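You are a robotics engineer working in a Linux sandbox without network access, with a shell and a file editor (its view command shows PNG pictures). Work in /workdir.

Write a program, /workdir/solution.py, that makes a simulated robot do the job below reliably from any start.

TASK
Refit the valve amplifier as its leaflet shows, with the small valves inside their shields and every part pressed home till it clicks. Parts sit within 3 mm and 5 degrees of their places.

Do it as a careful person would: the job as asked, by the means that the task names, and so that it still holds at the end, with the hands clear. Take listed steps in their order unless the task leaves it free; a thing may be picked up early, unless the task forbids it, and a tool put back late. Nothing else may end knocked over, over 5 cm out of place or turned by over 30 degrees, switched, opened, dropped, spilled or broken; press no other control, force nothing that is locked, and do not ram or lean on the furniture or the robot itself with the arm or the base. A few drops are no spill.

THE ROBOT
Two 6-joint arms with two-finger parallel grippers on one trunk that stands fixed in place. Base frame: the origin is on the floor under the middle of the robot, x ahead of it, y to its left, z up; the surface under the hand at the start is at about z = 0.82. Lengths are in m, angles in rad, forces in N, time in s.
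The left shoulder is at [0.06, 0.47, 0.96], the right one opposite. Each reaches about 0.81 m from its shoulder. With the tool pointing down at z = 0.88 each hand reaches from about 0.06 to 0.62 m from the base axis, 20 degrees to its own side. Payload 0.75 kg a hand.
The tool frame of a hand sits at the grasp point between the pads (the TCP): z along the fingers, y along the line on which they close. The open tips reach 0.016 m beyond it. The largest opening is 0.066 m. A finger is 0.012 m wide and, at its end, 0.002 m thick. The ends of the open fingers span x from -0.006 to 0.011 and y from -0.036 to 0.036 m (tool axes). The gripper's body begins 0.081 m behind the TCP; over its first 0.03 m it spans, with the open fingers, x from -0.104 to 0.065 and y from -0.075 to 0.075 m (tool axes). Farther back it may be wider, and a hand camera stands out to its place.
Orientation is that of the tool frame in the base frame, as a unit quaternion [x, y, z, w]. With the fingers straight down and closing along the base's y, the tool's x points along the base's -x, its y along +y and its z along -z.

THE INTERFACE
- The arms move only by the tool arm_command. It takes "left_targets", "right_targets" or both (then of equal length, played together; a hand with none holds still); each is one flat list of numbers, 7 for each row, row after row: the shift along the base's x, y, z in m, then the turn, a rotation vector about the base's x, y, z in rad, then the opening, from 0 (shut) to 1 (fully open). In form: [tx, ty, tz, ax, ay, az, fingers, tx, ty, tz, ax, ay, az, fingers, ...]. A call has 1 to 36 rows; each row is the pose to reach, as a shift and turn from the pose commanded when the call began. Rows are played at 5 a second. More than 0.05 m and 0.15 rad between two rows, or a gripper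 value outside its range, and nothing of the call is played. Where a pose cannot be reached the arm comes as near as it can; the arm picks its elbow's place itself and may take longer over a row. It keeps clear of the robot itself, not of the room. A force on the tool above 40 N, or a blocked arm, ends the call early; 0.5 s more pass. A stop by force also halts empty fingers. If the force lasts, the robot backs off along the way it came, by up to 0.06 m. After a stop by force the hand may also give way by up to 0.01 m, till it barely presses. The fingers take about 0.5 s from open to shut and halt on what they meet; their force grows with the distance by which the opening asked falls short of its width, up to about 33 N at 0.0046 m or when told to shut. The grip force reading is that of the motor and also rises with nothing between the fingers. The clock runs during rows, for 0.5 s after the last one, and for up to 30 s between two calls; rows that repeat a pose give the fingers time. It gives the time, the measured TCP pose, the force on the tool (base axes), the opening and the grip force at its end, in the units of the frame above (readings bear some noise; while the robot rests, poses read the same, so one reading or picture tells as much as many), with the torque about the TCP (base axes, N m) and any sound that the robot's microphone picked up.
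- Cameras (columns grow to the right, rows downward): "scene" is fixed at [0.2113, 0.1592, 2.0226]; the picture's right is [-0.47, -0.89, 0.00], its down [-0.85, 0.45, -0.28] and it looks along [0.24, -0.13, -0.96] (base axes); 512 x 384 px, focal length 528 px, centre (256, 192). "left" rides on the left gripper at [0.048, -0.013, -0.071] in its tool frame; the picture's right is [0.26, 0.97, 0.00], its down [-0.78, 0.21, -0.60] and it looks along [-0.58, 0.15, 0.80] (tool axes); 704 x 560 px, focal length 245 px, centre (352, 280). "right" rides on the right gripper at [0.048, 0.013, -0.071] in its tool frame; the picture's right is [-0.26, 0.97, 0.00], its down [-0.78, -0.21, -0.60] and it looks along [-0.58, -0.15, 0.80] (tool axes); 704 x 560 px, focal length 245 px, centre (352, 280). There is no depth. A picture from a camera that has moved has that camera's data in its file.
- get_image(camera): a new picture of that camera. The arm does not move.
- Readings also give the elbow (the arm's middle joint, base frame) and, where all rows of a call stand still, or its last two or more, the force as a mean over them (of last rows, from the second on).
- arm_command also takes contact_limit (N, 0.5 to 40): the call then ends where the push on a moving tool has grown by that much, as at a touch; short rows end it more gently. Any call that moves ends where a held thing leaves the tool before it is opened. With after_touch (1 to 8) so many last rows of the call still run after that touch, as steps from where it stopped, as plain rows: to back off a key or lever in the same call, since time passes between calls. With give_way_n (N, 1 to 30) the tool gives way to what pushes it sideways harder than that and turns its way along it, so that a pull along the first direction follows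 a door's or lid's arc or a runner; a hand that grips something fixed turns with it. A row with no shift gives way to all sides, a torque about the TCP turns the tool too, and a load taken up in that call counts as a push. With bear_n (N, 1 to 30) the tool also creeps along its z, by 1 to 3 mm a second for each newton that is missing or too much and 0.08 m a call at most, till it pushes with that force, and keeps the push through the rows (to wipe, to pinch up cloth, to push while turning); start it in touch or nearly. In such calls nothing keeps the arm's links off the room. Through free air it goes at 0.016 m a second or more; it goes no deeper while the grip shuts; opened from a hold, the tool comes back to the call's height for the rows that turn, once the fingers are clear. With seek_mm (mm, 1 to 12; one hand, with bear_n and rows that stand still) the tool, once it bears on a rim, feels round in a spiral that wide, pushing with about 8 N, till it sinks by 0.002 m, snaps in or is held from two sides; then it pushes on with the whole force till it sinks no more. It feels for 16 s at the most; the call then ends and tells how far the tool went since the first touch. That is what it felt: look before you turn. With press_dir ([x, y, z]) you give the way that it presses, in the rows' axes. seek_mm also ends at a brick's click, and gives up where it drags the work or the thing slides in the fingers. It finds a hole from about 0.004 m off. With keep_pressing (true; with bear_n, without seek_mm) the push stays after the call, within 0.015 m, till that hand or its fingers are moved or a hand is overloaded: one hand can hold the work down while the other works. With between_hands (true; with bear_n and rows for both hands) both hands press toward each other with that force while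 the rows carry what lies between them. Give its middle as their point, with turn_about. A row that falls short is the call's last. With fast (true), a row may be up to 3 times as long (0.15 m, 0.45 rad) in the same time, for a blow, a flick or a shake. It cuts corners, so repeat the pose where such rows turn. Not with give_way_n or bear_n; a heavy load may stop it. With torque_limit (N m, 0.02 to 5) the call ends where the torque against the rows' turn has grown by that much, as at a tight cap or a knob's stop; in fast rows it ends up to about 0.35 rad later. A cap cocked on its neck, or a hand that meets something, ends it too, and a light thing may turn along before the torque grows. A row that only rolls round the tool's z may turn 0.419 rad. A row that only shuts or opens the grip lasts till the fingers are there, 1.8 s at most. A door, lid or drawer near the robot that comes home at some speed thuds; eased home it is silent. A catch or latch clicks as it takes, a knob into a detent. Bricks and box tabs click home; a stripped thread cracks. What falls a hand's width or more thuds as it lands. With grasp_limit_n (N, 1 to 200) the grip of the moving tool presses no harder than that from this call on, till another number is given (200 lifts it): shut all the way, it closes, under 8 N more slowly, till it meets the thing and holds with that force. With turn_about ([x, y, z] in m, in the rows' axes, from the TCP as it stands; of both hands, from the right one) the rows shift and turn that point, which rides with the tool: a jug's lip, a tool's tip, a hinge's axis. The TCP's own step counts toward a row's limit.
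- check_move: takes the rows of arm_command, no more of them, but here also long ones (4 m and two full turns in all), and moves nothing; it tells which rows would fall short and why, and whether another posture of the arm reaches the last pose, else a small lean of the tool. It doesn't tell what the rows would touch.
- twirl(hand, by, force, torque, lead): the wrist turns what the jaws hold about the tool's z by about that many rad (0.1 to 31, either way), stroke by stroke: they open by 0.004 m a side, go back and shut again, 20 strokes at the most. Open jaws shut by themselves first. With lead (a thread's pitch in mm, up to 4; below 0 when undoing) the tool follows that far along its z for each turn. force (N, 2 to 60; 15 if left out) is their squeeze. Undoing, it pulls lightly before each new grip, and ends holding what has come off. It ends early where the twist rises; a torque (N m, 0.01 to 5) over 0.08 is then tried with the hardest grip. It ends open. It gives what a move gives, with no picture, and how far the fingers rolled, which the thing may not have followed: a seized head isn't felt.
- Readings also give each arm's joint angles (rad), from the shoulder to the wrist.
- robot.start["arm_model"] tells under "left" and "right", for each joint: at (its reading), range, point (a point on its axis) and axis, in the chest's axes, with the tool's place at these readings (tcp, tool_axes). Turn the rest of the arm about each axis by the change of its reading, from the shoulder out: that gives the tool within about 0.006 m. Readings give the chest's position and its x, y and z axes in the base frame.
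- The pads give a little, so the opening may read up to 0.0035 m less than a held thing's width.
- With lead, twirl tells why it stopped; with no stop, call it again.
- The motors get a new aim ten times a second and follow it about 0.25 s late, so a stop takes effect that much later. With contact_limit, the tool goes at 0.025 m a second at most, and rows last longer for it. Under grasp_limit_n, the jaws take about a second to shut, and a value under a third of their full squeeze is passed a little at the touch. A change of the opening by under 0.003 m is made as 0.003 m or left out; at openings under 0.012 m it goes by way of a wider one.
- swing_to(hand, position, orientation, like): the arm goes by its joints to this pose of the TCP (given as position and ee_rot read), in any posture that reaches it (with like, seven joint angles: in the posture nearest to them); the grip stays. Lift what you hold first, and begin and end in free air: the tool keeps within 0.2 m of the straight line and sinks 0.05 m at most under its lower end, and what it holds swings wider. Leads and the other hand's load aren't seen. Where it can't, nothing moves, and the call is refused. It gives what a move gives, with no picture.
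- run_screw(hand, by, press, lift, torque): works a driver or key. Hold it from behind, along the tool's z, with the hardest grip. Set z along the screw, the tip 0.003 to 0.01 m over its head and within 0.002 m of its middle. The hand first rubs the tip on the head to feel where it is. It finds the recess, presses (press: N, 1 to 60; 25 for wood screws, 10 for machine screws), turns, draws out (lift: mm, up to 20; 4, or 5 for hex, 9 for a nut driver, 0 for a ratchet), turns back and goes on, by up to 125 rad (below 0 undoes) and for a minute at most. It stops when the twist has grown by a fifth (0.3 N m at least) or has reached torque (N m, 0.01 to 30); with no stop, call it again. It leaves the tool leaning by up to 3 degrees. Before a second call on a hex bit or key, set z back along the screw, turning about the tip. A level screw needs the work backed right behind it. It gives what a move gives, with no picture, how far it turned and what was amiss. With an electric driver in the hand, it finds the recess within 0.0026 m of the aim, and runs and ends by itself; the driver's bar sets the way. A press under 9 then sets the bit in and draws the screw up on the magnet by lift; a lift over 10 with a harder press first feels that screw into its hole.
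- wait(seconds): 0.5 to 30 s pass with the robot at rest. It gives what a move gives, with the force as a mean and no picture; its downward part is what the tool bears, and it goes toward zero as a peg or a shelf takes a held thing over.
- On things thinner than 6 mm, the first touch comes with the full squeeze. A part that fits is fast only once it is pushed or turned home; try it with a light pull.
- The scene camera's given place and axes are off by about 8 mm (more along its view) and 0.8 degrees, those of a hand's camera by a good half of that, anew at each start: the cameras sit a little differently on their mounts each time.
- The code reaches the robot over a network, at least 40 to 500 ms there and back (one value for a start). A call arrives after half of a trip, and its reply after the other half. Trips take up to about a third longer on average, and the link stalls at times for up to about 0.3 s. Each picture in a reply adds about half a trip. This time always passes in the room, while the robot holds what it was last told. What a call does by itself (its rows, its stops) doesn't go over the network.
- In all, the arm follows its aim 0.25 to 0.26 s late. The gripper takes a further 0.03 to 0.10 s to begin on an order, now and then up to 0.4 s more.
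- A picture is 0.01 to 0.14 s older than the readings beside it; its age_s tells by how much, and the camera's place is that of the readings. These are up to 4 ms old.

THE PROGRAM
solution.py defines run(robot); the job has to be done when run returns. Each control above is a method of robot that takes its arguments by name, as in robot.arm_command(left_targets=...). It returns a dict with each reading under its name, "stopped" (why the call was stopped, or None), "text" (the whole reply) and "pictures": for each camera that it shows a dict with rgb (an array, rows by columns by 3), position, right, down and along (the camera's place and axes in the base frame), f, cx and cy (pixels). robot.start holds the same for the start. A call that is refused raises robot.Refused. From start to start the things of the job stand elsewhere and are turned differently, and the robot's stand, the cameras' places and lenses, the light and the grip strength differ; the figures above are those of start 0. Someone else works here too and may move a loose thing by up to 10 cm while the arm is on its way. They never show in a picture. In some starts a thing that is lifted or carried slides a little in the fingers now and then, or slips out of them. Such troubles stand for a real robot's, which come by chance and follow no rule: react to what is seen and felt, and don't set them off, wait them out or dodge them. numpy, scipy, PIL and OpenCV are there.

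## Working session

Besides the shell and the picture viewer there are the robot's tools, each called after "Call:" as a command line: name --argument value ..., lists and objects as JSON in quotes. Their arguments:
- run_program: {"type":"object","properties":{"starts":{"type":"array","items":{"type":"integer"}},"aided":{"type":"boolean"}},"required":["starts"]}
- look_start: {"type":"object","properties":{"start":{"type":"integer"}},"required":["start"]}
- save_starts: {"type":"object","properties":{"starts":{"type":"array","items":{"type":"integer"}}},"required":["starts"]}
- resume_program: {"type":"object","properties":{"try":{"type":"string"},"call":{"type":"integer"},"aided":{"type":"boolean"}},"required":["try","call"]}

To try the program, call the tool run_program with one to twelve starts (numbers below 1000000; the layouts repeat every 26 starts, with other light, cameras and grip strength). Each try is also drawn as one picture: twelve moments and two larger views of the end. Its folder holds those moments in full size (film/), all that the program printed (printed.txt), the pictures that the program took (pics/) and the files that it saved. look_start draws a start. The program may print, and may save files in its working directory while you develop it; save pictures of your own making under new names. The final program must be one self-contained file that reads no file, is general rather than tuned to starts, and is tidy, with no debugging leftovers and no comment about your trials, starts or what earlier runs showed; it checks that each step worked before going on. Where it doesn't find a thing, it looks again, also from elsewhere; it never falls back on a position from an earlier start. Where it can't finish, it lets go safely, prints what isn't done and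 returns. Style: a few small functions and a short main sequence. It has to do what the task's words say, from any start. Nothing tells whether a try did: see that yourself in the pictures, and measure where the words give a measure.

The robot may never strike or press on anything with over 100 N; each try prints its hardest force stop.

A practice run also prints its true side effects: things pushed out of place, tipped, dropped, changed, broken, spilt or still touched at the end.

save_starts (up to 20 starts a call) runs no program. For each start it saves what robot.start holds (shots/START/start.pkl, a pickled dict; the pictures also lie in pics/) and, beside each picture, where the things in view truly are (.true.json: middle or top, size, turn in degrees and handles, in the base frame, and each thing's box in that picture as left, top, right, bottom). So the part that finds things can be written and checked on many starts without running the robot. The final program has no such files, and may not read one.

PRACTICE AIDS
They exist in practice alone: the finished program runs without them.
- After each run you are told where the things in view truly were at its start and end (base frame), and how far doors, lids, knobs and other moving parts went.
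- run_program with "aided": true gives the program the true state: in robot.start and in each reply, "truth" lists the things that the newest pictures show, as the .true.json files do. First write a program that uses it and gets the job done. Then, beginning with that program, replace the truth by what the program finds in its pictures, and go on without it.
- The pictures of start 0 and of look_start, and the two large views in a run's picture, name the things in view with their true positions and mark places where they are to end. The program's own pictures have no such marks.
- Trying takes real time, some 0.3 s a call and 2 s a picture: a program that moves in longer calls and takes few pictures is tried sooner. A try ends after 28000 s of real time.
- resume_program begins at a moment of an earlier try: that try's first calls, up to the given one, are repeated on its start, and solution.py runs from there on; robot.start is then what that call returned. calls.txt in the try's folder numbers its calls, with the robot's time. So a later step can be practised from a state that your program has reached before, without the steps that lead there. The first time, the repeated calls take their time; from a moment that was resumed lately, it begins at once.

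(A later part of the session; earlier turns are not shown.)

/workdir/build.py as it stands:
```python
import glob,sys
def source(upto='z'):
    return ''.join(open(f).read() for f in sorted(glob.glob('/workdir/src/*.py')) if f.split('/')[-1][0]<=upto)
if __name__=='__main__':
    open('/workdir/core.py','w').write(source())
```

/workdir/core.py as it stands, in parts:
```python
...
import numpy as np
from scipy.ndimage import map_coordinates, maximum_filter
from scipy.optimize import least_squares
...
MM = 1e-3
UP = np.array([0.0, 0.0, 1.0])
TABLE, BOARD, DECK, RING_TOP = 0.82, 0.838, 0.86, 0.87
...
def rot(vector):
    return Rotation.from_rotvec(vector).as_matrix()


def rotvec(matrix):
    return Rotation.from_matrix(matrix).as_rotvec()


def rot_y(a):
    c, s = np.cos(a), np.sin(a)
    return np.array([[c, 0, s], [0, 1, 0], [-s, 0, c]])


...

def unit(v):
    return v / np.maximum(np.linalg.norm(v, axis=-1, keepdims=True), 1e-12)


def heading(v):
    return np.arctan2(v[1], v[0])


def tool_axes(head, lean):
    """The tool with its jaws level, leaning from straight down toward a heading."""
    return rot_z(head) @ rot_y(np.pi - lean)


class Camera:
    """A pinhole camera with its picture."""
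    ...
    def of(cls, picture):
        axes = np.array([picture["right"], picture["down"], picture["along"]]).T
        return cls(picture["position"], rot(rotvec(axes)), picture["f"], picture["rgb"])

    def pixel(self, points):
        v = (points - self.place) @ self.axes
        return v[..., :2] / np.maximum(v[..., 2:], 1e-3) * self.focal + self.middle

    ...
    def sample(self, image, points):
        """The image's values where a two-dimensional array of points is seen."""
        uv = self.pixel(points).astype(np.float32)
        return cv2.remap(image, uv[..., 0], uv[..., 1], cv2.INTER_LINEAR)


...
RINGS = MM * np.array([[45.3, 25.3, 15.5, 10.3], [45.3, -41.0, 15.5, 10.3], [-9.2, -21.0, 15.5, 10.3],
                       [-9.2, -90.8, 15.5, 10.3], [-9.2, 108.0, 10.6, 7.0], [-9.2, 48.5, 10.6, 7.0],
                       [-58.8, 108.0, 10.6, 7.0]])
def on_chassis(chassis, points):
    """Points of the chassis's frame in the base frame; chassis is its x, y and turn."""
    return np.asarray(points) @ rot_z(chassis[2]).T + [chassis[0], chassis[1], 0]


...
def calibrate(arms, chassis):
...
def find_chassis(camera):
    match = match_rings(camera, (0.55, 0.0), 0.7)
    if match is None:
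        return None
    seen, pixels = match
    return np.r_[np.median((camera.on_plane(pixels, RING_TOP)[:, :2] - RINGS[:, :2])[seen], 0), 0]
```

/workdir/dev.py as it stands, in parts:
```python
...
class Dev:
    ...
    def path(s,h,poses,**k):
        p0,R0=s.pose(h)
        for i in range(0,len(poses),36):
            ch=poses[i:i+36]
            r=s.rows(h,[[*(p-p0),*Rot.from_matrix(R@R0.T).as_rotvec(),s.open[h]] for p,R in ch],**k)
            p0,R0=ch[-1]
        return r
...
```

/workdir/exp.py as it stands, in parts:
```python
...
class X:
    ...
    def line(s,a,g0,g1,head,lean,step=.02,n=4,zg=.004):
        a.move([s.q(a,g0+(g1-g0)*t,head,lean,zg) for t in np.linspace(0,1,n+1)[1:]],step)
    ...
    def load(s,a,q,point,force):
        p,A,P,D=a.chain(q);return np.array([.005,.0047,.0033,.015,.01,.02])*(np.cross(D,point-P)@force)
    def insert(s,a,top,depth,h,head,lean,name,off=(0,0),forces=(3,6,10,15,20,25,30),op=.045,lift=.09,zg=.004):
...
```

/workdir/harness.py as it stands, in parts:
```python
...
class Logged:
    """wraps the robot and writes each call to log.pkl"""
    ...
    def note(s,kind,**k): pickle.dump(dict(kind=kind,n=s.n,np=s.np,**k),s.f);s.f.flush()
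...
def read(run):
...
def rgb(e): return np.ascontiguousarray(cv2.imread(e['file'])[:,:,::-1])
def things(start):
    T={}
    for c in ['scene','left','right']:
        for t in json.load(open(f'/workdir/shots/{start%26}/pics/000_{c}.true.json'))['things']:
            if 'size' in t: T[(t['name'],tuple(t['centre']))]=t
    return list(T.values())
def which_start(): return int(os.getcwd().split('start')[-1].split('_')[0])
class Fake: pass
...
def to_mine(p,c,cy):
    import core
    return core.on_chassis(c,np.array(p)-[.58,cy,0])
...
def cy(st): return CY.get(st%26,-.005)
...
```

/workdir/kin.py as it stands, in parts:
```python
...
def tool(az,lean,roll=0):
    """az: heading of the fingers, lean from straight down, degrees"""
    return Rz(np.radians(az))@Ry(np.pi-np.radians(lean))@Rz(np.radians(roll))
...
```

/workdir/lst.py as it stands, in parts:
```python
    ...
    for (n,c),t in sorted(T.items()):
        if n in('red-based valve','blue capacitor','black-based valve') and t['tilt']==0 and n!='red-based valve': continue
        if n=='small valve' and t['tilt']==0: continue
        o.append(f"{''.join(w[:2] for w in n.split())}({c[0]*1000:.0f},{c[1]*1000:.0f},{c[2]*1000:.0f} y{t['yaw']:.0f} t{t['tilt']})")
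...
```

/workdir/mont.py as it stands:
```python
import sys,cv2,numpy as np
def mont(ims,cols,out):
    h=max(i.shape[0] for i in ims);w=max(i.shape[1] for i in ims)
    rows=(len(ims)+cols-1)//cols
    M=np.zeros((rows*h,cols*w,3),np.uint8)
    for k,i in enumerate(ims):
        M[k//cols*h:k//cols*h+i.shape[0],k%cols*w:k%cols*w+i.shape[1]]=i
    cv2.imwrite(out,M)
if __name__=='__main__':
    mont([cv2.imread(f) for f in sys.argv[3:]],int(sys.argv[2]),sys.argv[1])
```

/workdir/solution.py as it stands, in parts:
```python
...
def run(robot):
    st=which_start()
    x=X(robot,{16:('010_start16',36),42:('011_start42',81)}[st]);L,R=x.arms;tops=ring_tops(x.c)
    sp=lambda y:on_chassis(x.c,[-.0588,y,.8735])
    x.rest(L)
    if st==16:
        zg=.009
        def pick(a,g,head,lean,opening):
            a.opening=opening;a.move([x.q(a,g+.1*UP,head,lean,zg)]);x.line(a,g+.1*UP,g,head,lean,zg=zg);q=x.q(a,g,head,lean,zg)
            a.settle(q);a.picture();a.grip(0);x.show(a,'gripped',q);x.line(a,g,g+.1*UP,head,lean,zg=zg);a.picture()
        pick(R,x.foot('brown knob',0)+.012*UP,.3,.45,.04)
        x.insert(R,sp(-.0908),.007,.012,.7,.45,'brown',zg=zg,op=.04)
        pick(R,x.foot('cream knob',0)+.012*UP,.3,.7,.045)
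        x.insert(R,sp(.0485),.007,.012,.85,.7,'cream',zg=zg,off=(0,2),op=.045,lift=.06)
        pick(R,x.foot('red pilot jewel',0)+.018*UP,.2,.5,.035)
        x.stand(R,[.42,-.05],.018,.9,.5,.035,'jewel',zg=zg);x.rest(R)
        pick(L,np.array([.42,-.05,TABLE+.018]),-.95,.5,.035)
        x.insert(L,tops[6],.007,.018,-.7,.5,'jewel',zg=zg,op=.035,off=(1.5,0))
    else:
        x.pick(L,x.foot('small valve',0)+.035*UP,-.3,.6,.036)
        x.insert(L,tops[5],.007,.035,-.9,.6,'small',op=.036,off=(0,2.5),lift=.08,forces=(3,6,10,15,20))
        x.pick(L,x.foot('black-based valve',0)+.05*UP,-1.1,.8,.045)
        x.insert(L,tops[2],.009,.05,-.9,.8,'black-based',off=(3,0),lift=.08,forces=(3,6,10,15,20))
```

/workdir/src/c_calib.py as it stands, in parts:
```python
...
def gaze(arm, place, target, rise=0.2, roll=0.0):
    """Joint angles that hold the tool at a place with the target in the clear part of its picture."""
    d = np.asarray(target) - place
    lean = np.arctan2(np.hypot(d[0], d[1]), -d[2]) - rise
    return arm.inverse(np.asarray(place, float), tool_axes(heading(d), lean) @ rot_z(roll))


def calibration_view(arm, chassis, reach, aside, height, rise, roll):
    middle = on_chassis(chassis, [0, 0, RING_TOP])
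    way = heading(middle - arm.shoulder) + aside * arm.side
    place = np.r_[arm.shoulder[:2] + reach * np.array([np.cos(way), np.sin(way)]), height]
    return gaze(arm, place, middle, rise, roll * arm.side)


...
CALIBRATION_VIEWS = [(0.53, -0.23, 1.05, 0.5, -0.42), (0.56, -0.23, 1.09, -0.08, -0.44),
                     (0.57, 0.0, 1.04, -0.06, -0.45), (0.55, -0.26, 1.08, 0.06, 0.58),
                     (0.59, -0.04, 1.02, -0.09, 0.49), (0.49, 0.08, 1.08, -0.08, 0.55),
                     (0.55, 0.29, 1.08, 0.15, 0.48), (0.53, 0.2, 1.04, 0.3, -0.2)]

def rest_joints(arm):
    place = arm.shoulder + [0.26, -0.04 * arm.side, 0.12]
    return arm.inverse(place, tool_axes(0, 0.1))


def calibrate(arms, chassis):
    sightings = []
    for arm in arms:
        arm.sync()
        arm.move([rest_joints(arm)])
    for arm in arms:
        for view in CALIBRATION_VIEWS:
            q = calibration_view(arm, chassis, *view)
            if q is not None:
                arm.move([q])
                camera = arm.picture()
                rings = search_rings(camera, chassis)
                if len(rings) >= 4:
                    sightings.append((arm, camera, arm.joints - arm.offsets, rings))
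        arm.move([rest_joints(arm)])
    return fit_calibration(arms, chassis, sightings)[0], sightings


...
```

View /workdir/v/a.png

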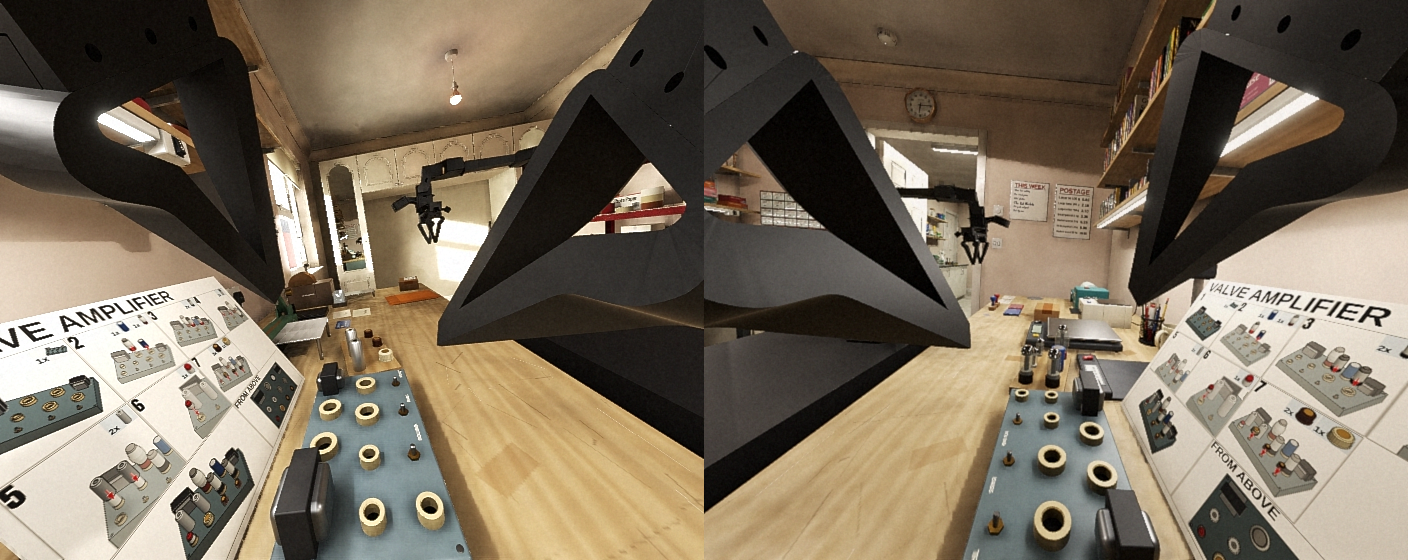

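```bash
cd /workdir; cp -r src src_old; python - <<'E'
s=open('src/a_geom.py').read()
old=s[s.index('def rot_y(a):'):s.index('def unit(v):')]
new='''def plane_turn(angle, i, j):
    m = np.zeros(np.shape(angle) + (3, 3))
    m[..., i, i] = m[..., j, j] = np.cos(angle)
    m[..., j, i], m[..., i, j], m[..., 3 - i - j, 3 - i - j] = np.sin(angle), -np.sin(angle), 1
    return m


def rot_y(angle):
    return plane_turn(angle, 2, 0)


def rot_z(angle):
    return plane_turn(angle, 0, 1)


def norm(v):
    return np.linalg.norm(v, axis=-1)


def dot(a, b):
    return np.einsum("...i,...i", a, b)


'''
s=s.replace(old,new)
s=s.replace("return v / np.maximum(np.linalg.norm(v, axis=-1, keepdims=True), 1e-12)","return v / np.maximum(norm(v), 1e-12)[..., None]")
s=s.replace("return np.arctan2(v[1], v[0])\n","""return np.arctan2(v[..., 1], v[..., 0])


def level(head):
    return rot_z(head)[..., 0]


def frame_along(axis):
    \"\"\"Axes with z along this one and y level.\"\"\"
    return rot_z(heading(axis)) @ rot_y(np.arccos(np.clip(axis[..., 2], -1, 1)))


def combinations(*values):
    \"\"\"Every combination of the values, as one flat array for each.\"\"\"
    return [v.ravel() for v in np.meshgrid(*values, indexing="ij")]
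""")
open('src/a_geom.py','w').write(s)
E
cat > src/b_arm.py <<'E'


# ---------------------------------------------------------------- the arms

JOINT_RANGE = np.array([[-3.0, 3.0], [-1.75, 1.2], [0.45, 3.0], [-2.9, 2.9], [0.2, 2.1], [-2.95, 2.95]])
LINKS = np.array([[0, 0, 0], [0.0595, 0, 0.3], [0, 0, 0.2], [0, 0, 0.1], [0, 0, 0.105], [0, 0, 0.095]])
LINK_MASS = np.array([0, 0.8, 0.32, 0.4, 0.25, 0.75])
FRICTION = np.array([0.0045, 0.011, 0.008, 0.003, 0.002, 0.005])  # rad by which a joint trails its motor
SAG = np.array([0, 0.0026, 0.002, 0.015, 0.006, 0])  # rad for each N m of the arm's weight
SOFTNESS = np.array([0.005, 0.0047, 0.0033, 0.015, 0.01, 0.02])  # rad for each N m of a push
MAX_OPENING = 0.066


class Arm:
    """One arm. Joint angles are true ones: the readings plus the calibrated offsets."""

    def __init__(self, robot, name):
        self.robot, self.name, self.reply = robot, name, robot.start
        self.side = 1 if name == "right" else -1
        self.shoulder = np.array([0.06, -0.47 * self.side, 0.96])
        self.offsets, self.mount = np.zeros(6), np.zeros(6)
        self.opening, self.heard = MAX_OPENING, ""
        self.slack = np.zeros(6)
        self.aim = self.joints + self.sag(self.joints)
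        self.rest = self.inverse(self.shoulder + [0.24, -0.04 * self.side, 0.14], tool_axes(0, 0.1))

    def chain(self, q):
        """The tool's place and axes, and a point on and the direction of each joint's axis."""
        zero = np.zeros(q.shape[:-1])
        place, axes, points, directions = self.shoulder + zero[..., None], rot_z(zero), [], []
        for i in range(6):
            pitch = i in (1, 2, 4)
            points.append(place)
            directions.append(axes[..., 1] if pitch else axes[..., 2] * self.side)
            axes = axes @ (rot_y(q[..., i]) if pitch else rot_z(q[..., i] * self.side))
            place = place + axes @ LINKS[i]
        return place, axes, np.stack(points, -2), np.stack(directions, -2)

    def forward(self, q):
        return self.chain(q)[:2]

    def inverse(self, place, axes):
        """The joint angles of tool poses, with the elbow up and the wrist bent; NaN where out of reach."""
        wrist = place - 0.2 * axes[..., 2] - self.shoulder
        upper, crank = np.hypot(0.0595, 0.3), np.arctan2(0.0595, 0.3)
        bend = np.arccos(np.clip((dot(wrist, wrist) - upper ** 2 - 0.09) / (0.6 * upper), -1, 1))
        raised = (np.arctan2(norm(wrist[..., :2]), wrist[..., 2])
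                  - np.arctan2(0.3 * np.sin(bend), upper + 0.3 * np.cos(bend)))
        m = rot_y(-raised - bend) @ rot_z(-heading(wrist)) @ axes
        q = np.stack([heading(wrist) * self.side, raised - crank, bend + crank, heading(m[..., 2]) * self.side,
                      np.arccos(np.clip(m[..., 2, 2], -1, 1)),
                      np.arctan2(m[..., 2, 1], -m[..., 2, 0]) * self.side], -1)
        free = np.all((q > JOINT_RANGE[:, 0]) & (q < JOINT_RANGE[:, 1]), -1)
        free &= q[..., 4] < 1.85 + 0.25 * np.cos(q[..., 5])
        return np.where(free[..., None], q, np.nan)

    def sag(self, q):
        """How far the motors have to aim beyond q to carry the arm's weight."""
        _, _, points, directions = self.chain(q)
        middles = (points + points[..., [1, 2, 3, 4, 5, 5], :]) / 2
        levers = np.stack([LINK_MASS[j:] @ (middles[..., j:, :] - points[..., j:j + 1, :]) for j in range(6)], -2)
        return SAG * dot(np.cross(levers, 9.81 * UP), directions)

    def strain(self, q, point, force):
        """How far the motors have to aim beyond q to push with a force at a point, without tilting the tool."""
        _, _, points, directions = self.chain(q)
        return SOFTNESS * (np.cross(directions, point - points) @ force)

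    @property
    def joints(self):
        return np.delete(self.reply[self.name + "_joint angles"], 2) + self.offsets

    @property
    def width(self):
        return self.reply[self.name + "_grip_width"]

    @property
    def pose(self):
        q = self.joints
        place, axes = self.forward(q)
        return place + self.reply[self.name + "_position"] - self.forward(q - self.offsets)[0], axes

    def true_camera(self, camera, readings, offsets, mount):
        """Where a camera truly is, given where the motors' readings put it."""
        (read_place, place), (read_axes, axes) = self.forward(np.array([readings, readings + offsets]))
        local = read_axes.T @ (camera.place - read_place) + mount[3:]
        return Camera(place + axes @ local, axes @ rot(mount[:3]) @ read_axes.T @ camera.axes,
                      camera.focal, camera.rgb)

    def play(self, aims, **options):
        """Sends the motors through these aims, a row each. Tells whether all were played."""
        self.heard = ""
        for first in range(0, len(aims), 36):
            part, before, last_aim = np.array(aims[first:first + 36]), self.joints, self.aim
            place0, axes0 = self.forward(self.aim - self.offsets)
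            places, axes = self.forward(part - self.offsets)
            rows = np.c_[places - place0, rotvec(axes @ axes0.T), np.full(len(part), self.opening / MAX_OPENING)]
            self.reply = self.robot.arm_command(**{self.name + "_targets": rows.ravel().tolist()}, **options)
            self.heard += "".join(line for line in self.reply["text"].splitlines() if line.startswith("heard"))
            self.aim, moved = part[-1], self.joints - before
            self.slack = np.where(abs(moved) > 0.0025, np.sign(moved),
                                  np.clip(self.slack + (self.aim - last_aim) / FRICTION, -1, 1))
            if self.reply["stopped"]:
                self.aim = self.joints + self.sag(self.joints)
                return False
        return True

    def lengths(self, way):
        """The length of each piece of a way, by whichever is most: shift, turn or the joints' change."""
        places, axes = self.forward(way)
        turns = norm(rotvec(axes[1:] @ axes[:-1].transpose(0, 2, 1)))
        return np.max([norm(np.diff(places, axis=0)), turns / 3, abs(np.diff(way, axis=0)).max(1) / 4], 0) + 1e-9

    def between(self, start, end):
        """Close steps along the joints' straight way."""
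        return np.linspace(start, end, int(self.lengths(np.linspace(start, end, 6)).sum() / 0.008) + 2)

    def paced(self, aims, step):
        """Rows along a way, each about a step long."""
        clock = np.r_[0, np.cumsum(self.lengths(aims) / step)]
        times = np.linspace(0, clock[-1], int(clock[-1]) + 2)[1:]
        return [np.array([np.interp(t, clock, angles) for angles in aims.T]) for t in times]

    def move(self, way, step=0.035):
        """Goes along a way of joint angles, making up for sag and friction."""
        way, slack = np.vstack([self.joints, way]), [self.slack]
        for change in np.diff(way, axis=0):
            slack.append(np.clip(slack[-1] + change / 0.0015, -1, 1))
        aims = np.vstack([self.aim, (way + self.sag(way) + FRICTION * slack)[1:]])
        rows = self.paced(aims, np.minimum(step, 0.04))
        done = self.play(rows + rows[-1:])
        self.slack = slack[-1]
        return done

    def settle(self, q, tolerance, point=np.zeros(3)):
        """Nudges the joints till a point of the tool is where it would be at q."""
        place, axes = self.forward(q)
        for _ in range(5):
            now_place, now_axes = self.pose
            miss = norm(place - now_place + (axes - now_axes) @ point)
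            if miss < tolerance and norm(rotvec(axes @ now_axes.T)) < 0.015:
                break
            error = q - self.joints
            error[abs(error) < [0.0009, 0.0009, 0.0012, 0.003, 0.003, 0.005]] = 0
            change = error + 0.8 * FRICTION * (np.sign(error) - self.slack) * (error != 0)
            self.play([self.aim + np.clip(change, -0.02, 0.02)] * 2)

    def sync(self):
        """Tells the motors their aim outright, as it is unknown at first and after a stop."""
        q = self.joints + self.sag(self.joints) - self.offsets
        place, axes = self.forward(q)
        self.reply = self.robot.swing_to(hand=self.name, position=place.tolist(), like=np.insert(q, 2, 0).tolist(),
                                         orientation=Rotation.from_matrix(axes).as_quat().tolist())
        self.aim, self.slack = q + self.offsets, np.zeros(6)

    def grip(self, opening, **options):
        self.opening = float(np.clip(opening, 0, MAX_OPENING))
        self.play([self.aim] * 2, **options)

    def picture(self):
        return Camera.of(self.robot.get_image(camera=self.name)["pictures"][self.name])

    def look(self):
        return self.true_camera(self.picture(), self.joints - self.offsets, self.offsets, self.mount)
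E
python - <<'E'
s=open('/workdir/src/c_calib.py').read()
s=s.replace("""def rest_joints(arm):
    place = arm.shoulder + [0.26, -0.04 * arm.side, 0.12]
    return arm.inverse(place, tool_axes(0, 0.1))


""","")
s=s.replace("arm.move([rest_joints(arm)])","arm.move(arm.between(arm.joints, arm.rest))")
s=s.replace("""            if q is not None:
                arm.move([q])""","""            if np.isfinite(q[0]):
                arm.move(arm.between(arm.joints, q))""")
s=s.replace("lean = np.arctan2(np.hypot(d[0], d[1]), -d[2]) - rise","lean = np.arctan2(norm(d[..., :2]), -d[..., 2]) - rise")
open('/workdir/src/c_calib.py','w').write(s)
E
python build.py; python - <<'E'
import sys; sys.path.insert(0,'/workdir')
from harness import *
from core import *
import pickle
r=Fake();r.start=pickle.load(open('/workdir/shots/0/start.pkl','rb'))
for n in('left','right'):
    a=Arm(r,n);print(a.rest,a.sag(a.joints),a.pose[0])
    for cy_ in(-.105,-.005,.095):
        Q=np.array([calibration_view(a,np.array([.58,cy_,0]),*v) for v in CALIBRATION_VIEWS]);print(n,cy_,Q[:,4],Q[:,2])
E
```

```text
[-0.18 -0.44  1.87  0.02  1.61 -0.18] [ 0.   -0.01 -0.01 -0.    0.    0.  ] [0.33 0.72 1.08]
left -0.105 [1.23 1.06 0.35 1.13 0.32 0.41 1.24 0.94] [1.22 1.31 1.64 1.28 1.62 1.92 1.17 1.48]
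left -0.005 [1.43 1.31 0.7  1.36 0.69 0.6  1.46 1.15] [1.04 1.05 1.43 1.05 1.38 1.8  0.93 1.31]
left 0.095 [1.64 1.67 1.16 1.65 1.26 0.84 1.76 1.39] [0.81 0.61 1.08 0.7  0.92 1.63 0.55 1.09]
[-0.18 -0.44  1.87  0.02  1.61 -0.18] [ 0.   -0.02 -0.01 -0.    0.    0.  ] [ 0.33 -0.12  1.05]
right -0.105 [1.66 1.72 1.21 1.69 1.33 0.87 1.8  1.42] [0.79 0.54 1.04 0.66 0.84 1.62 0.49 1.06]
right -0.005 [1.45 1.34 0.74 1.38 0.74 0.62 1.49 1.17] [1.02 1.02 1.41 1.03 1.35 1.78 0.9  1.29]
right 0.095 [1.25 1.08 0.38 1.15 0.35 0.43 1.26 0.96] [1.2  1.28 1.63 1.26 1.6  1.91 1.15 1.47]
```

```bash
cd /workdir; cat > src/d_world.py <<'E'


# ---------------------------------------------------------------- the things on the bench

class Kind:
    """A kind of part: a turned shape, as height, radius and the material from there on (mm, from its foot)."""

    def __init__(self, name, outline, holds, depth, seat, travel, rack):
        self.name, self.materials = name, [point[2] for point in outline[:-1]]
        self.outline = MM * np.array([point[:2] for point in outline], float)
        self.length, self.radius = self.outline.max(0)
        self.holds, self.depth = MM * np.array(holds), MM * depth  # heights to grip at, and how near the fingertips
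        self.seat, self.travel = DECK + MM * seat, MM * travel  # where its foot ends, and from how far above it enters
        self.rack = BOARD - MM * rack  # where its foot is when it stands in its board's hole

    def skin(self, spacing):
        """Points all over its surface."""
        rings = np.vstack([np.linspace(a, b, int(norm(b - a) / spacing) + 2)[:-1]
                           for a, b in zip(self.outline, self.outline[1:])] + [self.outline[-1]])
        return np.vstack([r * level(np.linspace(0, 2 * np.pi, int(6.3 * r / spacing) + 1)) + h * UP for h, r in rings])


RED = Kind("red-based valve", [(0, 0, "pin"), (0, 9.5, "pin"), (9, 9.5, "red"), (9, 16, "red"), (29, 16, "glass"),
                               (58, 19, "glass"), (80, 14, "chrome"), (92, 12, "chrome"), (99, 0, "")],
           holds=[58], depth=7, seat=4, travel=9, rack=9)
CAPACITOR = Kind("blue capacitor", [(0, 0, "pin"), (0, 9.5, "pin"), (9, 9.5, "blue"), (9, 15.5, "blue"),
                                    (65, 15.5, "steel"), (65, 0, "")], holds=[40, 54], depth=8, seat=4, travel=9, rack=9)
BLACK = Kind("black-based valve", [(0, 0, "pin"), (0, 9.5, "pin"), (9, 9.5, "black"), (9, 15.8, "black"),
                                   (30, 15.8, "glass"), (30, 14.5, "glass"), (76, 14.5, "chrome"), (82, 10, "chrome"),
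                                   (86, 0, "")], holds=[48, 64], depth=8, seat=4, travel=9, rack=9)
SMALL = Kind("small valve", [(0, 0, "pin"), (0, 6, "pin"), (7, 6, "glass"), (7, 10.5, "glass"), (46, 10.5, "chrome"),
                             (54, 0, "")], holds=[27, 36], depth=11, seat=6, travel=6, rack=7)
SHIELD = Kind("valve shield", [(0, 0, "black"), (0, 14, "steel"), (62, 14, "steel"), (65, 11, "steel"), (65, 0, "")],
              holds=[33, 46], depth=8, seat=2, travel=58, rack=0)
JEWEL = Kind("red pilot jewel", [(0, 0, "pin"), (0, 4, "pin"), (7, 4, "chrome"), (7, 9.5, "chrome"), (20.5, 9.5, "red"),
                                 (26, 8.8, "red"), (31, 0, "")], holds=[15], depth=12, seat=6, travel=6, rack=7)
CREAM = Kind("cream knob", [(0, 0, "cream"), (0, 15.5, "cream"), (3, 15.5, "cream"), (18, 12.5, "brass"), (18, 0, "")],
             holds=[9], depth=12, seat=5, travel=11, rack=0)
BROWN = Kind("brown knob", [(0, 0, "brown"), (0, 12, "brown"), (3, 12, "brown"), (18, 10, "brass"), (18, 0, "")],
             holds=[9], depth=12, seat=5, travel=11, rack=0)

SPINDLES = MM * np.array([[-58.8, 48.5], [-58.8, -21.0], [-58.8, -90.8]])
# The leaflet's steps, in its order: what goes where on the chassis.
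LEAFLET = [(RED, RINGS[0, :2]), (CAPACITOR, RINGS[1, :2]), (BLACK, RINGS[2, :2]), (BLACK, RINGS[3, :2]),
           (SMALL, RINGS[4, :2]), (SMALL, RINGS[5, :2]), (SHIELD, RINGS[4, :2]), (SHIELD, RINGS[5, :2]),
           (JEWEL, RINGS[6, :2]), (CREAM, SPINDLES[0]), (BROWN, SPINDLES[1]), (BROWN, SPINDLES[2])]

# Blocks as x from and to, y from and to, and height over the bench (mm, in the chassis's frame).
CHASSIS_BLOCKS = [(-80, 80, -140, 140, 40), (38, 80, 66, 134, 88), (38, 80, -136, -86, 88)]
FURNITURE = [(-87, 230, 445, 685, 47), (66, 350, 183, 387, 31), (140, 350, 183, 387, 310),  # scale and scanner
             (100, 320, -485, -295, 70), (200, 320, -615, -235, 200)]  # sealer
FURNITURE += [(x, 340, -222, 172, 1.4 * (x - 126)) for x in range(131, 330, 5)]  # the leaning leaflet
BOARD_SIZE = MM * np.array([205, 110])


class Part:
    def __init__(self, kind, foot, axis):
        self.kind, self.foot, self.axis, self.seated = kind, np.asarray(foot, float), np.asarray(axis, float), False

    @property
    def middle(self):
        return self.foot + self.axis * self.kind.length / 2

    def skin(self, spacing):
        return self.foot + self.kind.skin(spacing) @ frame_along(self.axis).T


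class Relief:
    """The height of everything on the bench, for telling how clear of it points are."""

    CORNER, SHAPE, MARGINS = np.array([0.12, -0.85]), (800, 1700), MM * np.array([0, 2, 4, 7, 12, 20])

    def __init__(self, blocks, skins):
        top = np.full(self.SHAPE, TABLE, np.float32)
        for pose, (x0, x1, y0, y1, height) in sorted(blocks, key=lambda block: block[1][4]):
            corners = on_chassis(pose, MM * np.array([[x0, y0, 0], [x1, y0, 0], [x1, y1, 0], [x0, y1, 0]]))
            cv2.fillConvexPoly(top, np.array(self.cell(corners)[::-1], np.int32).T.copy(), TABLE + MM * height)
        for points in skins:
            np.maximum.at(top, self.cell(points), points[:, 2].astype(np.float32))
        self.tops = [top]
        for growth in np.rint(np.diff(self.MARGINS) / MM).astype(int):
            disc = np.hypot(*np.mgrid[-growth:growth + 1, -growth:growth + 1]) < growth + 0.4
            self.tops.append(cv2.dilate(self.tops[-1], disc.astype(np.uint8)))

    def cell(self, points):
        return tuple(np.clip(np.rint((points[..., k] - self.CORNER[k]) / MM).astype(int), 0, self.SHAPE[k] - 1)
                     for k in range(2))

    def height(self, points):
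        return self.tops[0][self.cell(points)]

    def clearance(self, points):
        """About the distance to the nearest thing, up to the largest margin; below zero inside a thing."""
        room = np.full(points.shape[:-1], self.MARGINS[-1])
        near = points[..., 2] - self.tops[-1][self.cell(points)] < room
        cells, z = self.cell(points[near]), points[near][:, 2]
        room[near] = np.max([np.minimum(margin, z - top[cells]) for margin, top in zip(self.MARGINS, self.tops)], 0)
        return room

    def in_sight(self, eyes, points):
        """Whether the straight way between them is free."""
        shares = np.array([0.03, 0.06, 0.1, 0.15, 0.2, 0.26, 0.33, 0.42, 0.55])[:, None]
        line = points[..., None, :] + shares * (eyes - points)[..., None, :]
        return np.all(line[..., 2] > self.height(line) - MM, -1)


class Bench:
    """What is known of the room: the poses of the furniture, the chassis and the boards, and the parts."""

    def __init__(self, chassis):
        self.room, self.chassis, self.boards, self.parts = chassis, chassis, {}, []

    def relief(self, without=(), extra=()):
        half = BOARD_SIZE / 2 / MM
        blocks = [(self.room, block) for block in FURNITURE + list(extra)]
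        blocks += [(self.chassis, block) for block in CHASSIS_BLOCKS]
        blocks += [(self.chassis, (x - r, x + r, y - r, y + r, 53)) for x, y, r in RINGS[:, :3] / MM * [1, 1, 0.9]]
        blocks += [(self.chassis, (x - 4, x + 4, y - 4, y + 4, 56)) for x, y in SPINDLES / MM]
        blocks += [(pose, (-half[0], half[0], -half[1], half[1], 18)) for pose in self.boards.values()]
        return Relief(blocks, [part.skin(0.7 * MM) for part in self.parts if part not in without])


# ---------------------------------------------------------------- the hand's shape, and ways that keep it clear

# Cuts through a finger: z, x from and to, and thickness (mm, in the tool's frame).
FINGER_CUTS = np.array([(-75, -23, 26, 32), (-50, -28, 33, 32), (-24, -18, 22, 20), (0, -8, 13, 8), (16, -4, 9, 2.5)])
# The rail and its plate, the camera (as on the right hand), the motor's housing, the body and the wrist.
HAND_BOXES = [((-25, -76, -101), (25, 76, -75)), ((-33, -76, -102), (33, 76, -97)), ((38, 1, -125), (66, 24, -71)),
              ((-112, -23, -143), (-40, 23, -97)), ((-40, -28, -210), (30, 28, -100))]


def box_skin(low, high):
    grid = np.array(combinations(*[np.linspace(a, b, int((b - a) / 11) + 2) for a, b in zip(low, high)])).T
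    return grid[np.any((grid == low) | (grid == high), 1)]


def finger_skin():
    points = []
    for z in (16, 12, 6, 0, -8, -16, -24, -32, -41, -50, -62, -75):
        x0, x1, thickness = [np.interp(z, FINGER_CUTS[:, 0], column) for column in FINGER_CUTS.T[1:]]
        points.append(box_skin((x0, 0, z - 1), (x1, thickness, z))[1::2])
    return MM * np.vstack(points)


FINGER = finger_skin()
BODY = MM * np.vstack([box_skin(*box) for box in HAND_BOXES])


def fingers(opening):
    return [(FINGER + [0, opening / 2, 0]) * [1, side, 1] for side in (1, -1)]


def hand_skin(arm, opening):
    return np.vstack(fingers(opening) + [BODY * [1, arm.side, 1]])


def placed(points, places, axes):
    """Points of the tool's frame at each of several poses."""
    return places[..., None, :] + points @ np.swapaxes(axes, -1, -2)


def room_along(arm, relief, skin, way):
    return np.concatenate([relief.clearance(placed(skin, *arm.forward(way[first:first + 200]))).min(1)
                           for first in range(0, len(way), 200)])


def straight(arm, q, shift):
    """The way that shifts the tool from q without turning it."""
    place, axes = arm.forward(q)
    return arm.inverse(np.linspace(place, place + shift, int(norm(shift) / 0.006) + 2), axes)


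def smooth(way):
    return bool(np.all(abs(np.diff(way, axis=0)) < 0.25))


def exits(arm, q):
    """Straight ways up and back from a pose."""
    place, axes = arm.forward(q)
    backs = [-np.sign(axes[2, 0] + 1e-9) * np.cross(UP, axes[:, 1]), unit((arm.shoulder - place) * [1, 1, 0])]
    shifts = [up * UP + back * way for way in backs for up, back in
              ((0.01, 0.05), (0.03, 0.03), (0.03, 0.1), (0.06, 0.06), (0.1, 0.04), (0.1, 0.1), (0.15, 0.15))]
    shifts += [up * UP for up in (0.03, 0.06, 0.1, 0.14)] + [-0.06 * axes[:, 2], -0.12 * axes[:, 2]]
    return [q[None]] + [way for way in (straight(arm, q, shift) for shift in shifts) if smooth(way)]


def find_way(arm, relief, skin, start, goal):
    """A way between two poses that gains room toward its middle, with the room along it; None if there is none."""
    def rated(way, end_room, run):
        room = room_along(arm, relief, skin, way)
        return room, np.min(room - np.minimum(0.018, end_room - MM + 0.1 * run))

    ends = []
    for q in (start, goal):
        end_room = room_along(arm, relief, skin, q[None])[0]
        runs = [(way, np.r_[0, np.cumsum(arm.lengths(way))] if len(way) > 1 else np.zeros(1)) for way in exits(arm, q)]
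        ends.append([(way, run[-1], end_room, *rated(way, end_room, run)) for way, run in runs])
    best, best_cost = None, np.inf
    options = [(out[1] + into[1] + 0.4 * norm((out[0][-1] - into[0][-1])[:3]) + 0.3 * len(via)
                - 200 * min(out[4], into[4], 0), out, into, via)
               for out in ends[0] for into in ends[1] for via in ([], [arm.rest])]
    for cost, out, into, via in sorted(options, key=lambda option: option[0])[:150]:
        if cost >= best_cost:
            break
        stops = [out[0][-1], *via, into[0][-1]]
        middle = np.vstack([arm.between(a, b) for a, b in zip(stops, stops[1:])])
        run = np.r_[0, np.cumsum(arm.lengths(middle))]
        room, spare = rated(middle, 0, np.minimum(10 * out[2] + out[1] + run, 10 * into[2] + into[1] + run[-1] - run))
        room = np.r_[out[3], room, into[3][::-1]]
        cost -= 200 * min(spare, 0)
        if cost < best_cost and room.min() > min(2 * MM, out[2] - MM, into[2] - MM):
            best, best_cost = (np.vstack([out[0], middle, into[0][::-1]]), room), cost
    return best


class Trouble(Exception):
    """A step did not go as planned."""


def follow(arm, way, step):
    if not arm.move(way, step):
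        arm.sync()
        raise Trouble("the arm was stopped: " + str(arm.reply["stopped"]))


def travel(arm, relief, goal, load=np.zeros((0, 3))):
    """Takes the hand to a pose, the slower the less room there is; load is the skin of what it holds."""
    skin = np.vstack([hand_skin(arm, max(arm.width, arm.opening)), load])
    found = find_way(arm, relief, skin, arm.joints, goal)
    if found is None:
        raise Trouble("no free way for the " + arm.name + " hand")
    way, room = found
    follow(arm, way, np.interp(minimum_filter1d(room, 7), [0.004, 0.02], [0.008, 0.035]))
E
sed -i 's/from scipy.ndimage import map_coordinates, maximum_filter/from scipy.ndimage import map_coordinates, maximum_filter, minimum_filter1d/' src/a_geom.py
cat > src/e_view.py <<'E'


# ---------------------------------------------------------------- choosing and taking views

def hand_mask(camera, arm):
    """Zero where the fingers hide the room, and at the picture's edge."""
    mask = np.zeros(camera.rgb.shape[:2], np.uint8)
    mask[4:-4, 4:-4] = 1
    for points in fingers(arm.width + MM):
        outline = cv2.convexHull(np.clip(camera.pixel(placed(points, *arm.pose)), -9999, 9999).astype(np.int32))
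        cv2.fillConvexPoly(mask, outline, 0)
        cv2.polylines(mask, [outline], True, 0, 14)
    return mask


def choose_views(arm, relief, points, count, distances, taken=()):
    """Reachable poses whose pictures, together with those taken, show the points from near by and from many sides."""
    rng, size = np.random.default_rng(len(taken)), 3000
    place, axes = arm.pose
    eye = Camera(axes.T @ (arm.eye.place - place), axes.T @ arm.eye.axes, arm.eye.focal, arm.eye.rgb)
    aims = points[rng.integers(len(points), size=size)]
    turns = tool_axes(heading(aims - arm.shoulder) + rng.uniform(-1.3, 1.3, size), rng.uniform(-0.2, 1.0, size))
    turns = turns @ rot_z(rng.uniform(-0.6, 0.6, size))
    gazes = unit(rng.uniform([-0.35, -0.5, 1], [0.05, 0.5, 1], (size, 3))) * rng.uniform(*distances, (size, 1))
    places = aims - dot(turns, (eye.place + gazes)[:, None])
    q = arm.inverse(places, turns)
    q = q[np.isfinite(q[:, 0])][:400]
    q = q[room_along(arm, relief, hand_skin(arm, MAX_OPENING), q) > 0.018] if len(q) else q
    if not len(q):
        return []
    places, turns = arm.forward(q)
    eyes = placed(eye.place[None], places, turns)
    pixels = eye.pixel((points - places[:, None]) @ turns)
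    columns, rows = np.moveaxis(np.clip(pixels, 0, 2 * eye.middle).astype(int), -1, 0)
    seen = (cv2.erode(arm.eye.mask, np.ones((25, 25), np.uint8))[rows, columns] > 0) & relief.in_sight(eyes, points)

    def knowledge(rays, seen):
        spread = np.eye(3) - unit(rays)[..., None] * unit(rays)[..., None, :]
        return spread * (seen * np.minimum(0.16 / norm(rays), 1) ** 2)[..., None, None]

    gains, chosen = knowledge(eyes - points, seen), []
    known = 0.03 * np.eye(3) + sum(knowledge(view.place - points, view.shows(points)) for view in taken)
    for _ in range(count):
        chosen.append(np.argmax(np.log(np.linalg.det(known + gains)).sum(1)))
        known, gains[chosen[-1]] = known + gains[chosen[-1]], 0
    return list(q[chosen])


def tour(arm, relief, poses):
    """Pictures from these poses, taking the nearest next."""
    views = []
    while poses:
        goal = poses.pop(int(np.argmin([arm.lengths(np.array([arm.joints, q]))[0] for q in poses])))
        travel(arm, relief, goal)
        views.append(look(arm))
    return views
E
cat > src/f_sight.py <<'E'


class View(Camera):
    def __init__(self, camera, mask):
        super().__init__(camera.place, camera.axes, camera.focal, camera.rgb)
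        self.mask = mask

    def shows(self, points):
        return self.sample(self.mask, points[None])[0] > 0


def look(arm):
    camera = arm.look()
    return View(camera, hand_mask(camera, arm))
E
python - <<'E'
s=open('/workdir/src/e_view.py').read()
s=s.replace("""    place, axes = arm.pose
    eye = Camera(axes.T @ (arm.eye.place - place), axes.T @ arm.eye.axes, arm.eye.focal, arm.eye.rgb)
""","""    eye = arm.eye
""")
s=s.replace("""def hand_mask(camera, arm):
    \"\"\"Zero where the fingers hide the room, and at the picture's edge.\"\"\"
    mask = np.zeros(camera.rgb.shape[:2], np.uint8)
    mask[4:-4, 4:-4] = 1
    for points in fingers(arm.width + MM):
        outline = cv2.convexHull(np.clip(camera.pixel(placed(points, *arm.pose)), -9999, 9999).astype(np.int32))
""","""def hand_mask(eye, opening):
    \"\"\"Zero where the fingers hide the room, and at the picture's edge.\"\"\"
    mask = np.zeros(eye.rgb.shape[:2], np.uint8)
    mask[4:-4, 4:-4] = 1
    for points in fingers(opening):
        outline = cv2.convexHull(np.clip(eye.pixel(points), -9999, 9999).astype(np.int32))
""")
s=s.replace("""    seen = (cv2.erode(arm.eye.mask, np.ones((25, 25), np.uint8))[rows, columns] > 0) & relief.in_sight(eyes, points)
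""","""    clear = cv2.erode(hand_mask(eye, arm.opening), np.ones((25, 25), np.uint8))
    seen = (clear[rows, columns] > 0) & relief.in_sight(eyes, points)
""")
open('/workdir/src/e_view.py','w').write(s)
s=open('/workdir/src/f_sight.py').read()
s=s.replace("hand_mask(camera, arm)","hand_mask(arm.eye, arm.width + MM)")
open('/workdir/src/f_sight.py','w').write(s)
s=open('/workdir/src/b_arm.py').read()
s=s.replace("""    def play(self""","""    @property
    def eye(self):
        \"\"\"The hand's camera in the tool's frame.\"\"\"
        start = self.robot.start
        camera = Camera.of(start["pictures"][self.name])
        axes = Rotation.from_quat(start[self.name + "_ee_rot"]).as_matrix()
        return Camera(axes.T @ (camera.place - start[self.name + "_position"]) + self.mount[3:],
                      rot(self.mount[:3]) @ axes.T @ camera.axes, camera.focal, camera.rgb)

    def play(self""")
open('/workdir/src/b_arm.py','w').write(s)
E
python build.py; cat > t.py <<'E'
from harness import *
from core import *
import pickle
r=Fake();r.start=pickle.load(open('/workdir/shots/0/start.pkl','rb'))
print(len(FINGER),len(BODY))
b=Bench(np.array([.58,-.005,0]));t=time.time()
rel=b.relief(extra=[(-200,140,140,480,112),(-200,140,-480,-140,85)]);print(time.time()-t)
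for n in('left','right'):
    a=Arm(r,n);e=a.eye;print(e.place*1000,e.axes.T)
    x,y=combinations(np.arange(-170,131,50),np.arange(155,470,50));P=on_chassis(b.room,MM*np.c_[x,-a.side*y,0*x+840])
    t=time.time();Q=choose_views(a,rel,P,8,(.16,.26));print(time.time()-t,len(Q))
E
python t.py
```

```text
194 1140
0.07011270523071289
[ 47.53 -12.41 -71.16] [[ 0.26  0.97  0.  ]
 [-0.77  0.2  -0.6 ]
 [-0.58  0.15  0.8 ]]
0.06330060958862305 8
[ 48.61  12.18 -70.18] [[-0.26  0.97 -0.  ]
 [-0.77 -0.21 -0.6 ]
 [-0.58 -0.15  0.8 ]]
0.043045759201049805 8
```

```bash
cd /workdir; cat > solution.py <<'E'
import sys; sys.path.insert(0,'/workdir')
from harness import *
from core import *
def run(robot):
    robot=Logged(robot);t0=time.time();st=which_start()
    arms=[Arm(robot,'left'),Arm(robot,'right')]
    c,S=calibrate(arms,find_chassis(Camera.of(robot.start['pictures']['scene'])))
    robot.note('cal',c=c,cal={a.name:(a.offsets,a.mount) for a in arms})
    b=Bench(c);rel=b.relief(extra=[(-200,140,140,480,112),(-200,140,-480,-140,85)])
    flat=b.relief()
    for a in arms:
        x,y=combinations(np.arange(-170,131,50),np.arange(155,470,50));P=on_chassis(b.room,MM*np.c_[x,-a.side*y,0*x+840])
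        P=P[flat.height(P)<.83]
        rel.in_sight=flat.in_sight
        Q=choose_views(a,rel,P,8,(.16,.28))
        while Q:
            q=Q.pop(int(np.argmin([a.lengths(np.array([a.joints,q]))[0] for q in Q])));tour(a,rel,[q]);robot.note('tag',tag='survey')
        travel(a,rel,a.rest)
    robot.get_image(camera='scene')
    T=[t for t in things(st) if any(w in t['name'] for w in('valve','knob','jewel','capac')) and 'board' not in t['name']]
    ex=[]
    for t in T:
        p=(np.array(t['centre'])-[.58,cy(st),.82])*1000;r=20 if t['tilt']<5 else 45
        ex.append((p[0]-r,p[0]+r,p[1]-r,p[1]+r,p[2]+(t['size'][2]*500 if t['tilt']<5 else 20)))
    rel=b.relief(extra=ex)
    for a in arms:
        for t,e in zip(T,ex):
            p=to_mine(t['centre'],c,cy(st))
            if (p[1]>c[1])!=(a.name=='left') or (t['tilt']<5 and np.random.rand()<.5): continue
            rel.in_sight=b.relief(extra=[x for x in ex if x is not e and x[1]-x[0]<50]).in_sight
            P=p+np.array(combinations([-.02,.02],[-.02,.02],[0])).T
            try:
                for q in choose_views(a,rel,P,2,(.12,.24)): tour(a,rel,[q]);robot.note('tag',tag=t)
            except Trouble as e: print(e)
        travel(a,rel,a.rest)
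    print(len(S),robot.np,time.time()-t0)
E
```

```text
(no output)
```

Call:
run_program --starts '[53,57]' --aided true

```text
start 53: the program ran to its end; ended at 244 s after 113 calls; force stops 0; side effects: none; picture: runs/014_start53/film.png
truly, at the start (base frame, m): red-based valve middle [0.587, 0.336, 0.878], turned -97.0 degrees; blue capacitor middle [0.579, 0.264, 0.861], turned -97.0 degrees; black-based valve middle [0.571, 0.193, 0.872], turned -97.0 degrees; black-based valve middle [0.513, 0.2, 0.872], turned -97.0 degrees; small valve middle [0.53, 0.343, 0.858], turned -97.0 degrees; small valve middle [0.476, 0.276, 0.83], turned -120.0 degrees; valve shield middle [0.707, -0.204, 0.834], turned 180.0 degrees; valve shield middle [0.545, -0.162, 0.834], turned 91.0 degrees; red pilot jewel middle [0.589, -0.358, 0.846], turned -91.0 degrees; cream knob middle [0.51, -0.256, 0.847], turned -27.0 degrees; brown knob middle [0.522, -0.403, 0.832], turned 178.0 degrees; brown knob middle [0.513, -0.326, 0.847], turned -96.0 degrees; valve board middle [0.55, 0.268, 0.829], turned -97.0 degrees; amplifier chassis middle [0.58, -0.005, 0.864], turned -90.0 degrees; knob board middle [0.562, -0.286, 0.829], turned -91.0 degrees; postal scale tare button middle [0.525, 0.48, 0.849], slid to -0.0 (shut 0.0, open 0.003)
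truly, at the end (base frame, m): red-based valve middle [0.587, 0.336, 0.878], turned -97.0 degrees; blue capacitor middle [0.579, 0.264, 0.861], turned -97.0 degrees; black-based valve middle [0.571, 0.193, 0.872], turned -97.0 degrees; black-based valve middle [0.513, 0.2, 0.872], turned -97.0 degrees; small valve middle [0.53, 0.343, 0.858], turned -97.0 degrees; small valve middle [0.476, 0.276, 0.83], turned -120.0 degrees; valve shield middle [0.707, -0.204, 0.834], turned 180.0 degrees; valve shield middle [0.545, -0.162, 0.834], turned 91.0 degrees; red pilot jewel middle [0.589, -0.358, 0.846], turned -91.0 degrees; cream knob middle [0.51, -0.256, 0.847], turned -27.0 degrees; brown knob middle [0.522, -0.403, 0.832], turned 178.0 degrees; brown knob middle [0.513, -0.326, 0.847], turned -96.0 degrees; postal scale tare button middle [0.525, 0.48, 0.849], slid to -0.0 (shut 0.0, open 0.003); postal scale power switch middle [0.525, 0.645, 0.851], turned to -10.0 degrees (shut -10.0, open 10.0); padded envelope middle [0.35, -0.81, 0.827], turned -88.0 degrees; knob board middle [0.562, -0.286, 0.829], turned -91.0 degrees
truly, parts that move: postal scale tare button slides from 0 (shut) to 3 (open) mm: -0 at the start, -0 to -0 on the way, -0 at the end; postal scale power switch turns from -10 (shut) to 10 (open) degrees: -10 at the start, -10 to -10 on the way, -10 at the end; barcode scanner power switch turns from -10 (shut) to 10 (open) degrees: -10 at the start, -10 to -10 on the way, -10 at the end; impulse sealer timer dial turns from 0 (shut) to 120 (open) degrees: 0 at the start, 0 to 0 on the way, 0 at the end; impulse sealer arm turns from -48 (shut) to 0 (open) degrees: -48 at the start, -48 to -48 on the way, -48 at the end
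16 51 214.3153657913208

start 57: the program ran to its end; ended at 223 s after 107 calls; force stops 0; side effects: none; picture: runs/014_start57/film.png
truly, at the start (base frame, m): red-based valve middle [0.564, 0.346, 0.878], turned -83.0 degrees; blue capacitor middle [0.573, 0.275, 0.861], turned -83.0 degrees; black-based valve middle [0.582, 0.204, 0.872], turned -83.0 degrees; black-based valve middle [0.525, 0.196, 0.872], turned -83.0 degrees; small valve middle [0.507, 0.339, 0.858], turned -83.0 degrees; small valve middle [0.516, 0.268, 0.858], turned -83.0 degrees; valve shield middle [0.529, -0.288, 0.852], turned 90.0 degrees; valve shield middle [0.582, -0.216, 0.852], turned -169.0 degrees; red pilot jewel middle [0.579, -0.365, 0.846], turned -90.0 degrees; cream knob middle [0.493, -0.161, 0.837], turned 70.0 degrees; brown knob middle [0.466, -0.285, 0.832], turned 100.0 degrees; brown knob middle [0.45, -0.376, 0.829], turned -28.0 degrees; postal scale power switch middle [0.524, 0.645, 0.851], turned to -10.0 degrees (shut -10.0, open 10.0); knob board middle [0.55, -0.293, 0.829], turned -90.0 degrees; amplifier chassis middle [0.58, -0.005, 0.864], turned -90.0 degrees; postal scale tare button middle [0.525, 0.48, 0.849], slid to -0.0 (shut 0.0, open 0.003)
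truly, at the end (base frame, m): red-based valve middle [0.564, 0.346, 0.878], turned -83.0 degrees; blue capacitor middle [0.573, 0.275, 0.861], turned -83.0 degrees; black-based valve middle [0.582, 0.204, 0.872], turned -83.0 degrees; black-based valve middle [0.525, 0.196, 0.872], turned -83.0 degrees; small valve middle [0.507, 0.339, 0.858], turned -83.0 degrees; small valve middle [0.516, 0.268, 0.858], turned -83.0 degrees; valve shield middle [0.529, -0.288, 0.852], turned 90.0 degrees; valve shield middle [0.582, -0.216, 0.852], turned -169.0 degrees; red pilot jewel middle [0.579, -0.365, 0.846], turned -90.0 degrees; cream knob middle [0.493, -0.161, 0.837], turned 70.0 degrees; brown knob middle [0.466, -0.285, 0.832], turned 100.0 degrees; brown knob middle [0.45, -0.376, 0.829], turned -28.0 degrees; postal scale tare button middle [0.525, 0.48, 0.849], slid to -0.0 (shut 0.0, open 0.003); postal scale power switch middle [0.524, 0.645, 0.851], turned to -10.0 degrees (shut -10.0, open 10.0); padded envelope middle [0.35, -0.81, 0.827], turned -88.0 degrees; knob board middle [0.55, -0.293, 0.829], turned -90.0 degrees
truly, parts that move: postal scale power switch turns from -10 (shut) to 10 (open) degrees: -10 at the start, -10 to -10 on the way, -10 at the end; postal scale tare button slides from 0 (shut) to 3 (open) mm: -0 at the start, -0 to -0 on the way, -0 at the end; barcode scanner power switch turns from -10 (shut) to 10 (open) degrees: -10 at the start, -10 to -10 on the way, -10 at the end; impulse sealer timer dial turns from 0 (shut) to 120 (open) degrees: 0 at the start, 0 to 0 on the way, 0 at the end; impulse sealer arm turns from -48 (shut) to 0 (open) degrees: -48 at the start, -48 to -48 on the way, -48 at the end
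16 49 199.06679511070251
```

```bash
cd /workdir; cat >> harness.py <<'E'
def myviews(run):
    import core
    V=views(run);st=int(run.split('start')[1]);import pickle
    for v in V:
        if v['h']=='scene': continue
        a=v['arms'][v['h']];p,A=a.pose;c=v['cam']
        eye=core.Camera(A.T@(c.place-p),A.T@c.axes,c.focal,c.rgb);v['eye']=eye
        v['view']=core.View(c,core.hand_mask(eye,a.width+.001))
    return V
E
cat > t.py <<'E'
from harness import *
from core import *
from mont import mont
V=myviews('014_start57')
print(np.array([v['eye'].place*1000 for v in V if v['h']=='right']).std(0))
ims=[]
for v in [v for v in V if v['tag']=='survey' and v['h']=='right'][:6]:
    im=v['cam'].rgb[:,:,::-1].copy();m=v['view'].mask==0;im[m]=im[m]*.7+[50,0,0];ims.append(im[:400][::-1,::-1])
mont(ims,2,'v/a.png')
E
python t.py
```

```text
[0.18 0.15 0.21]
```

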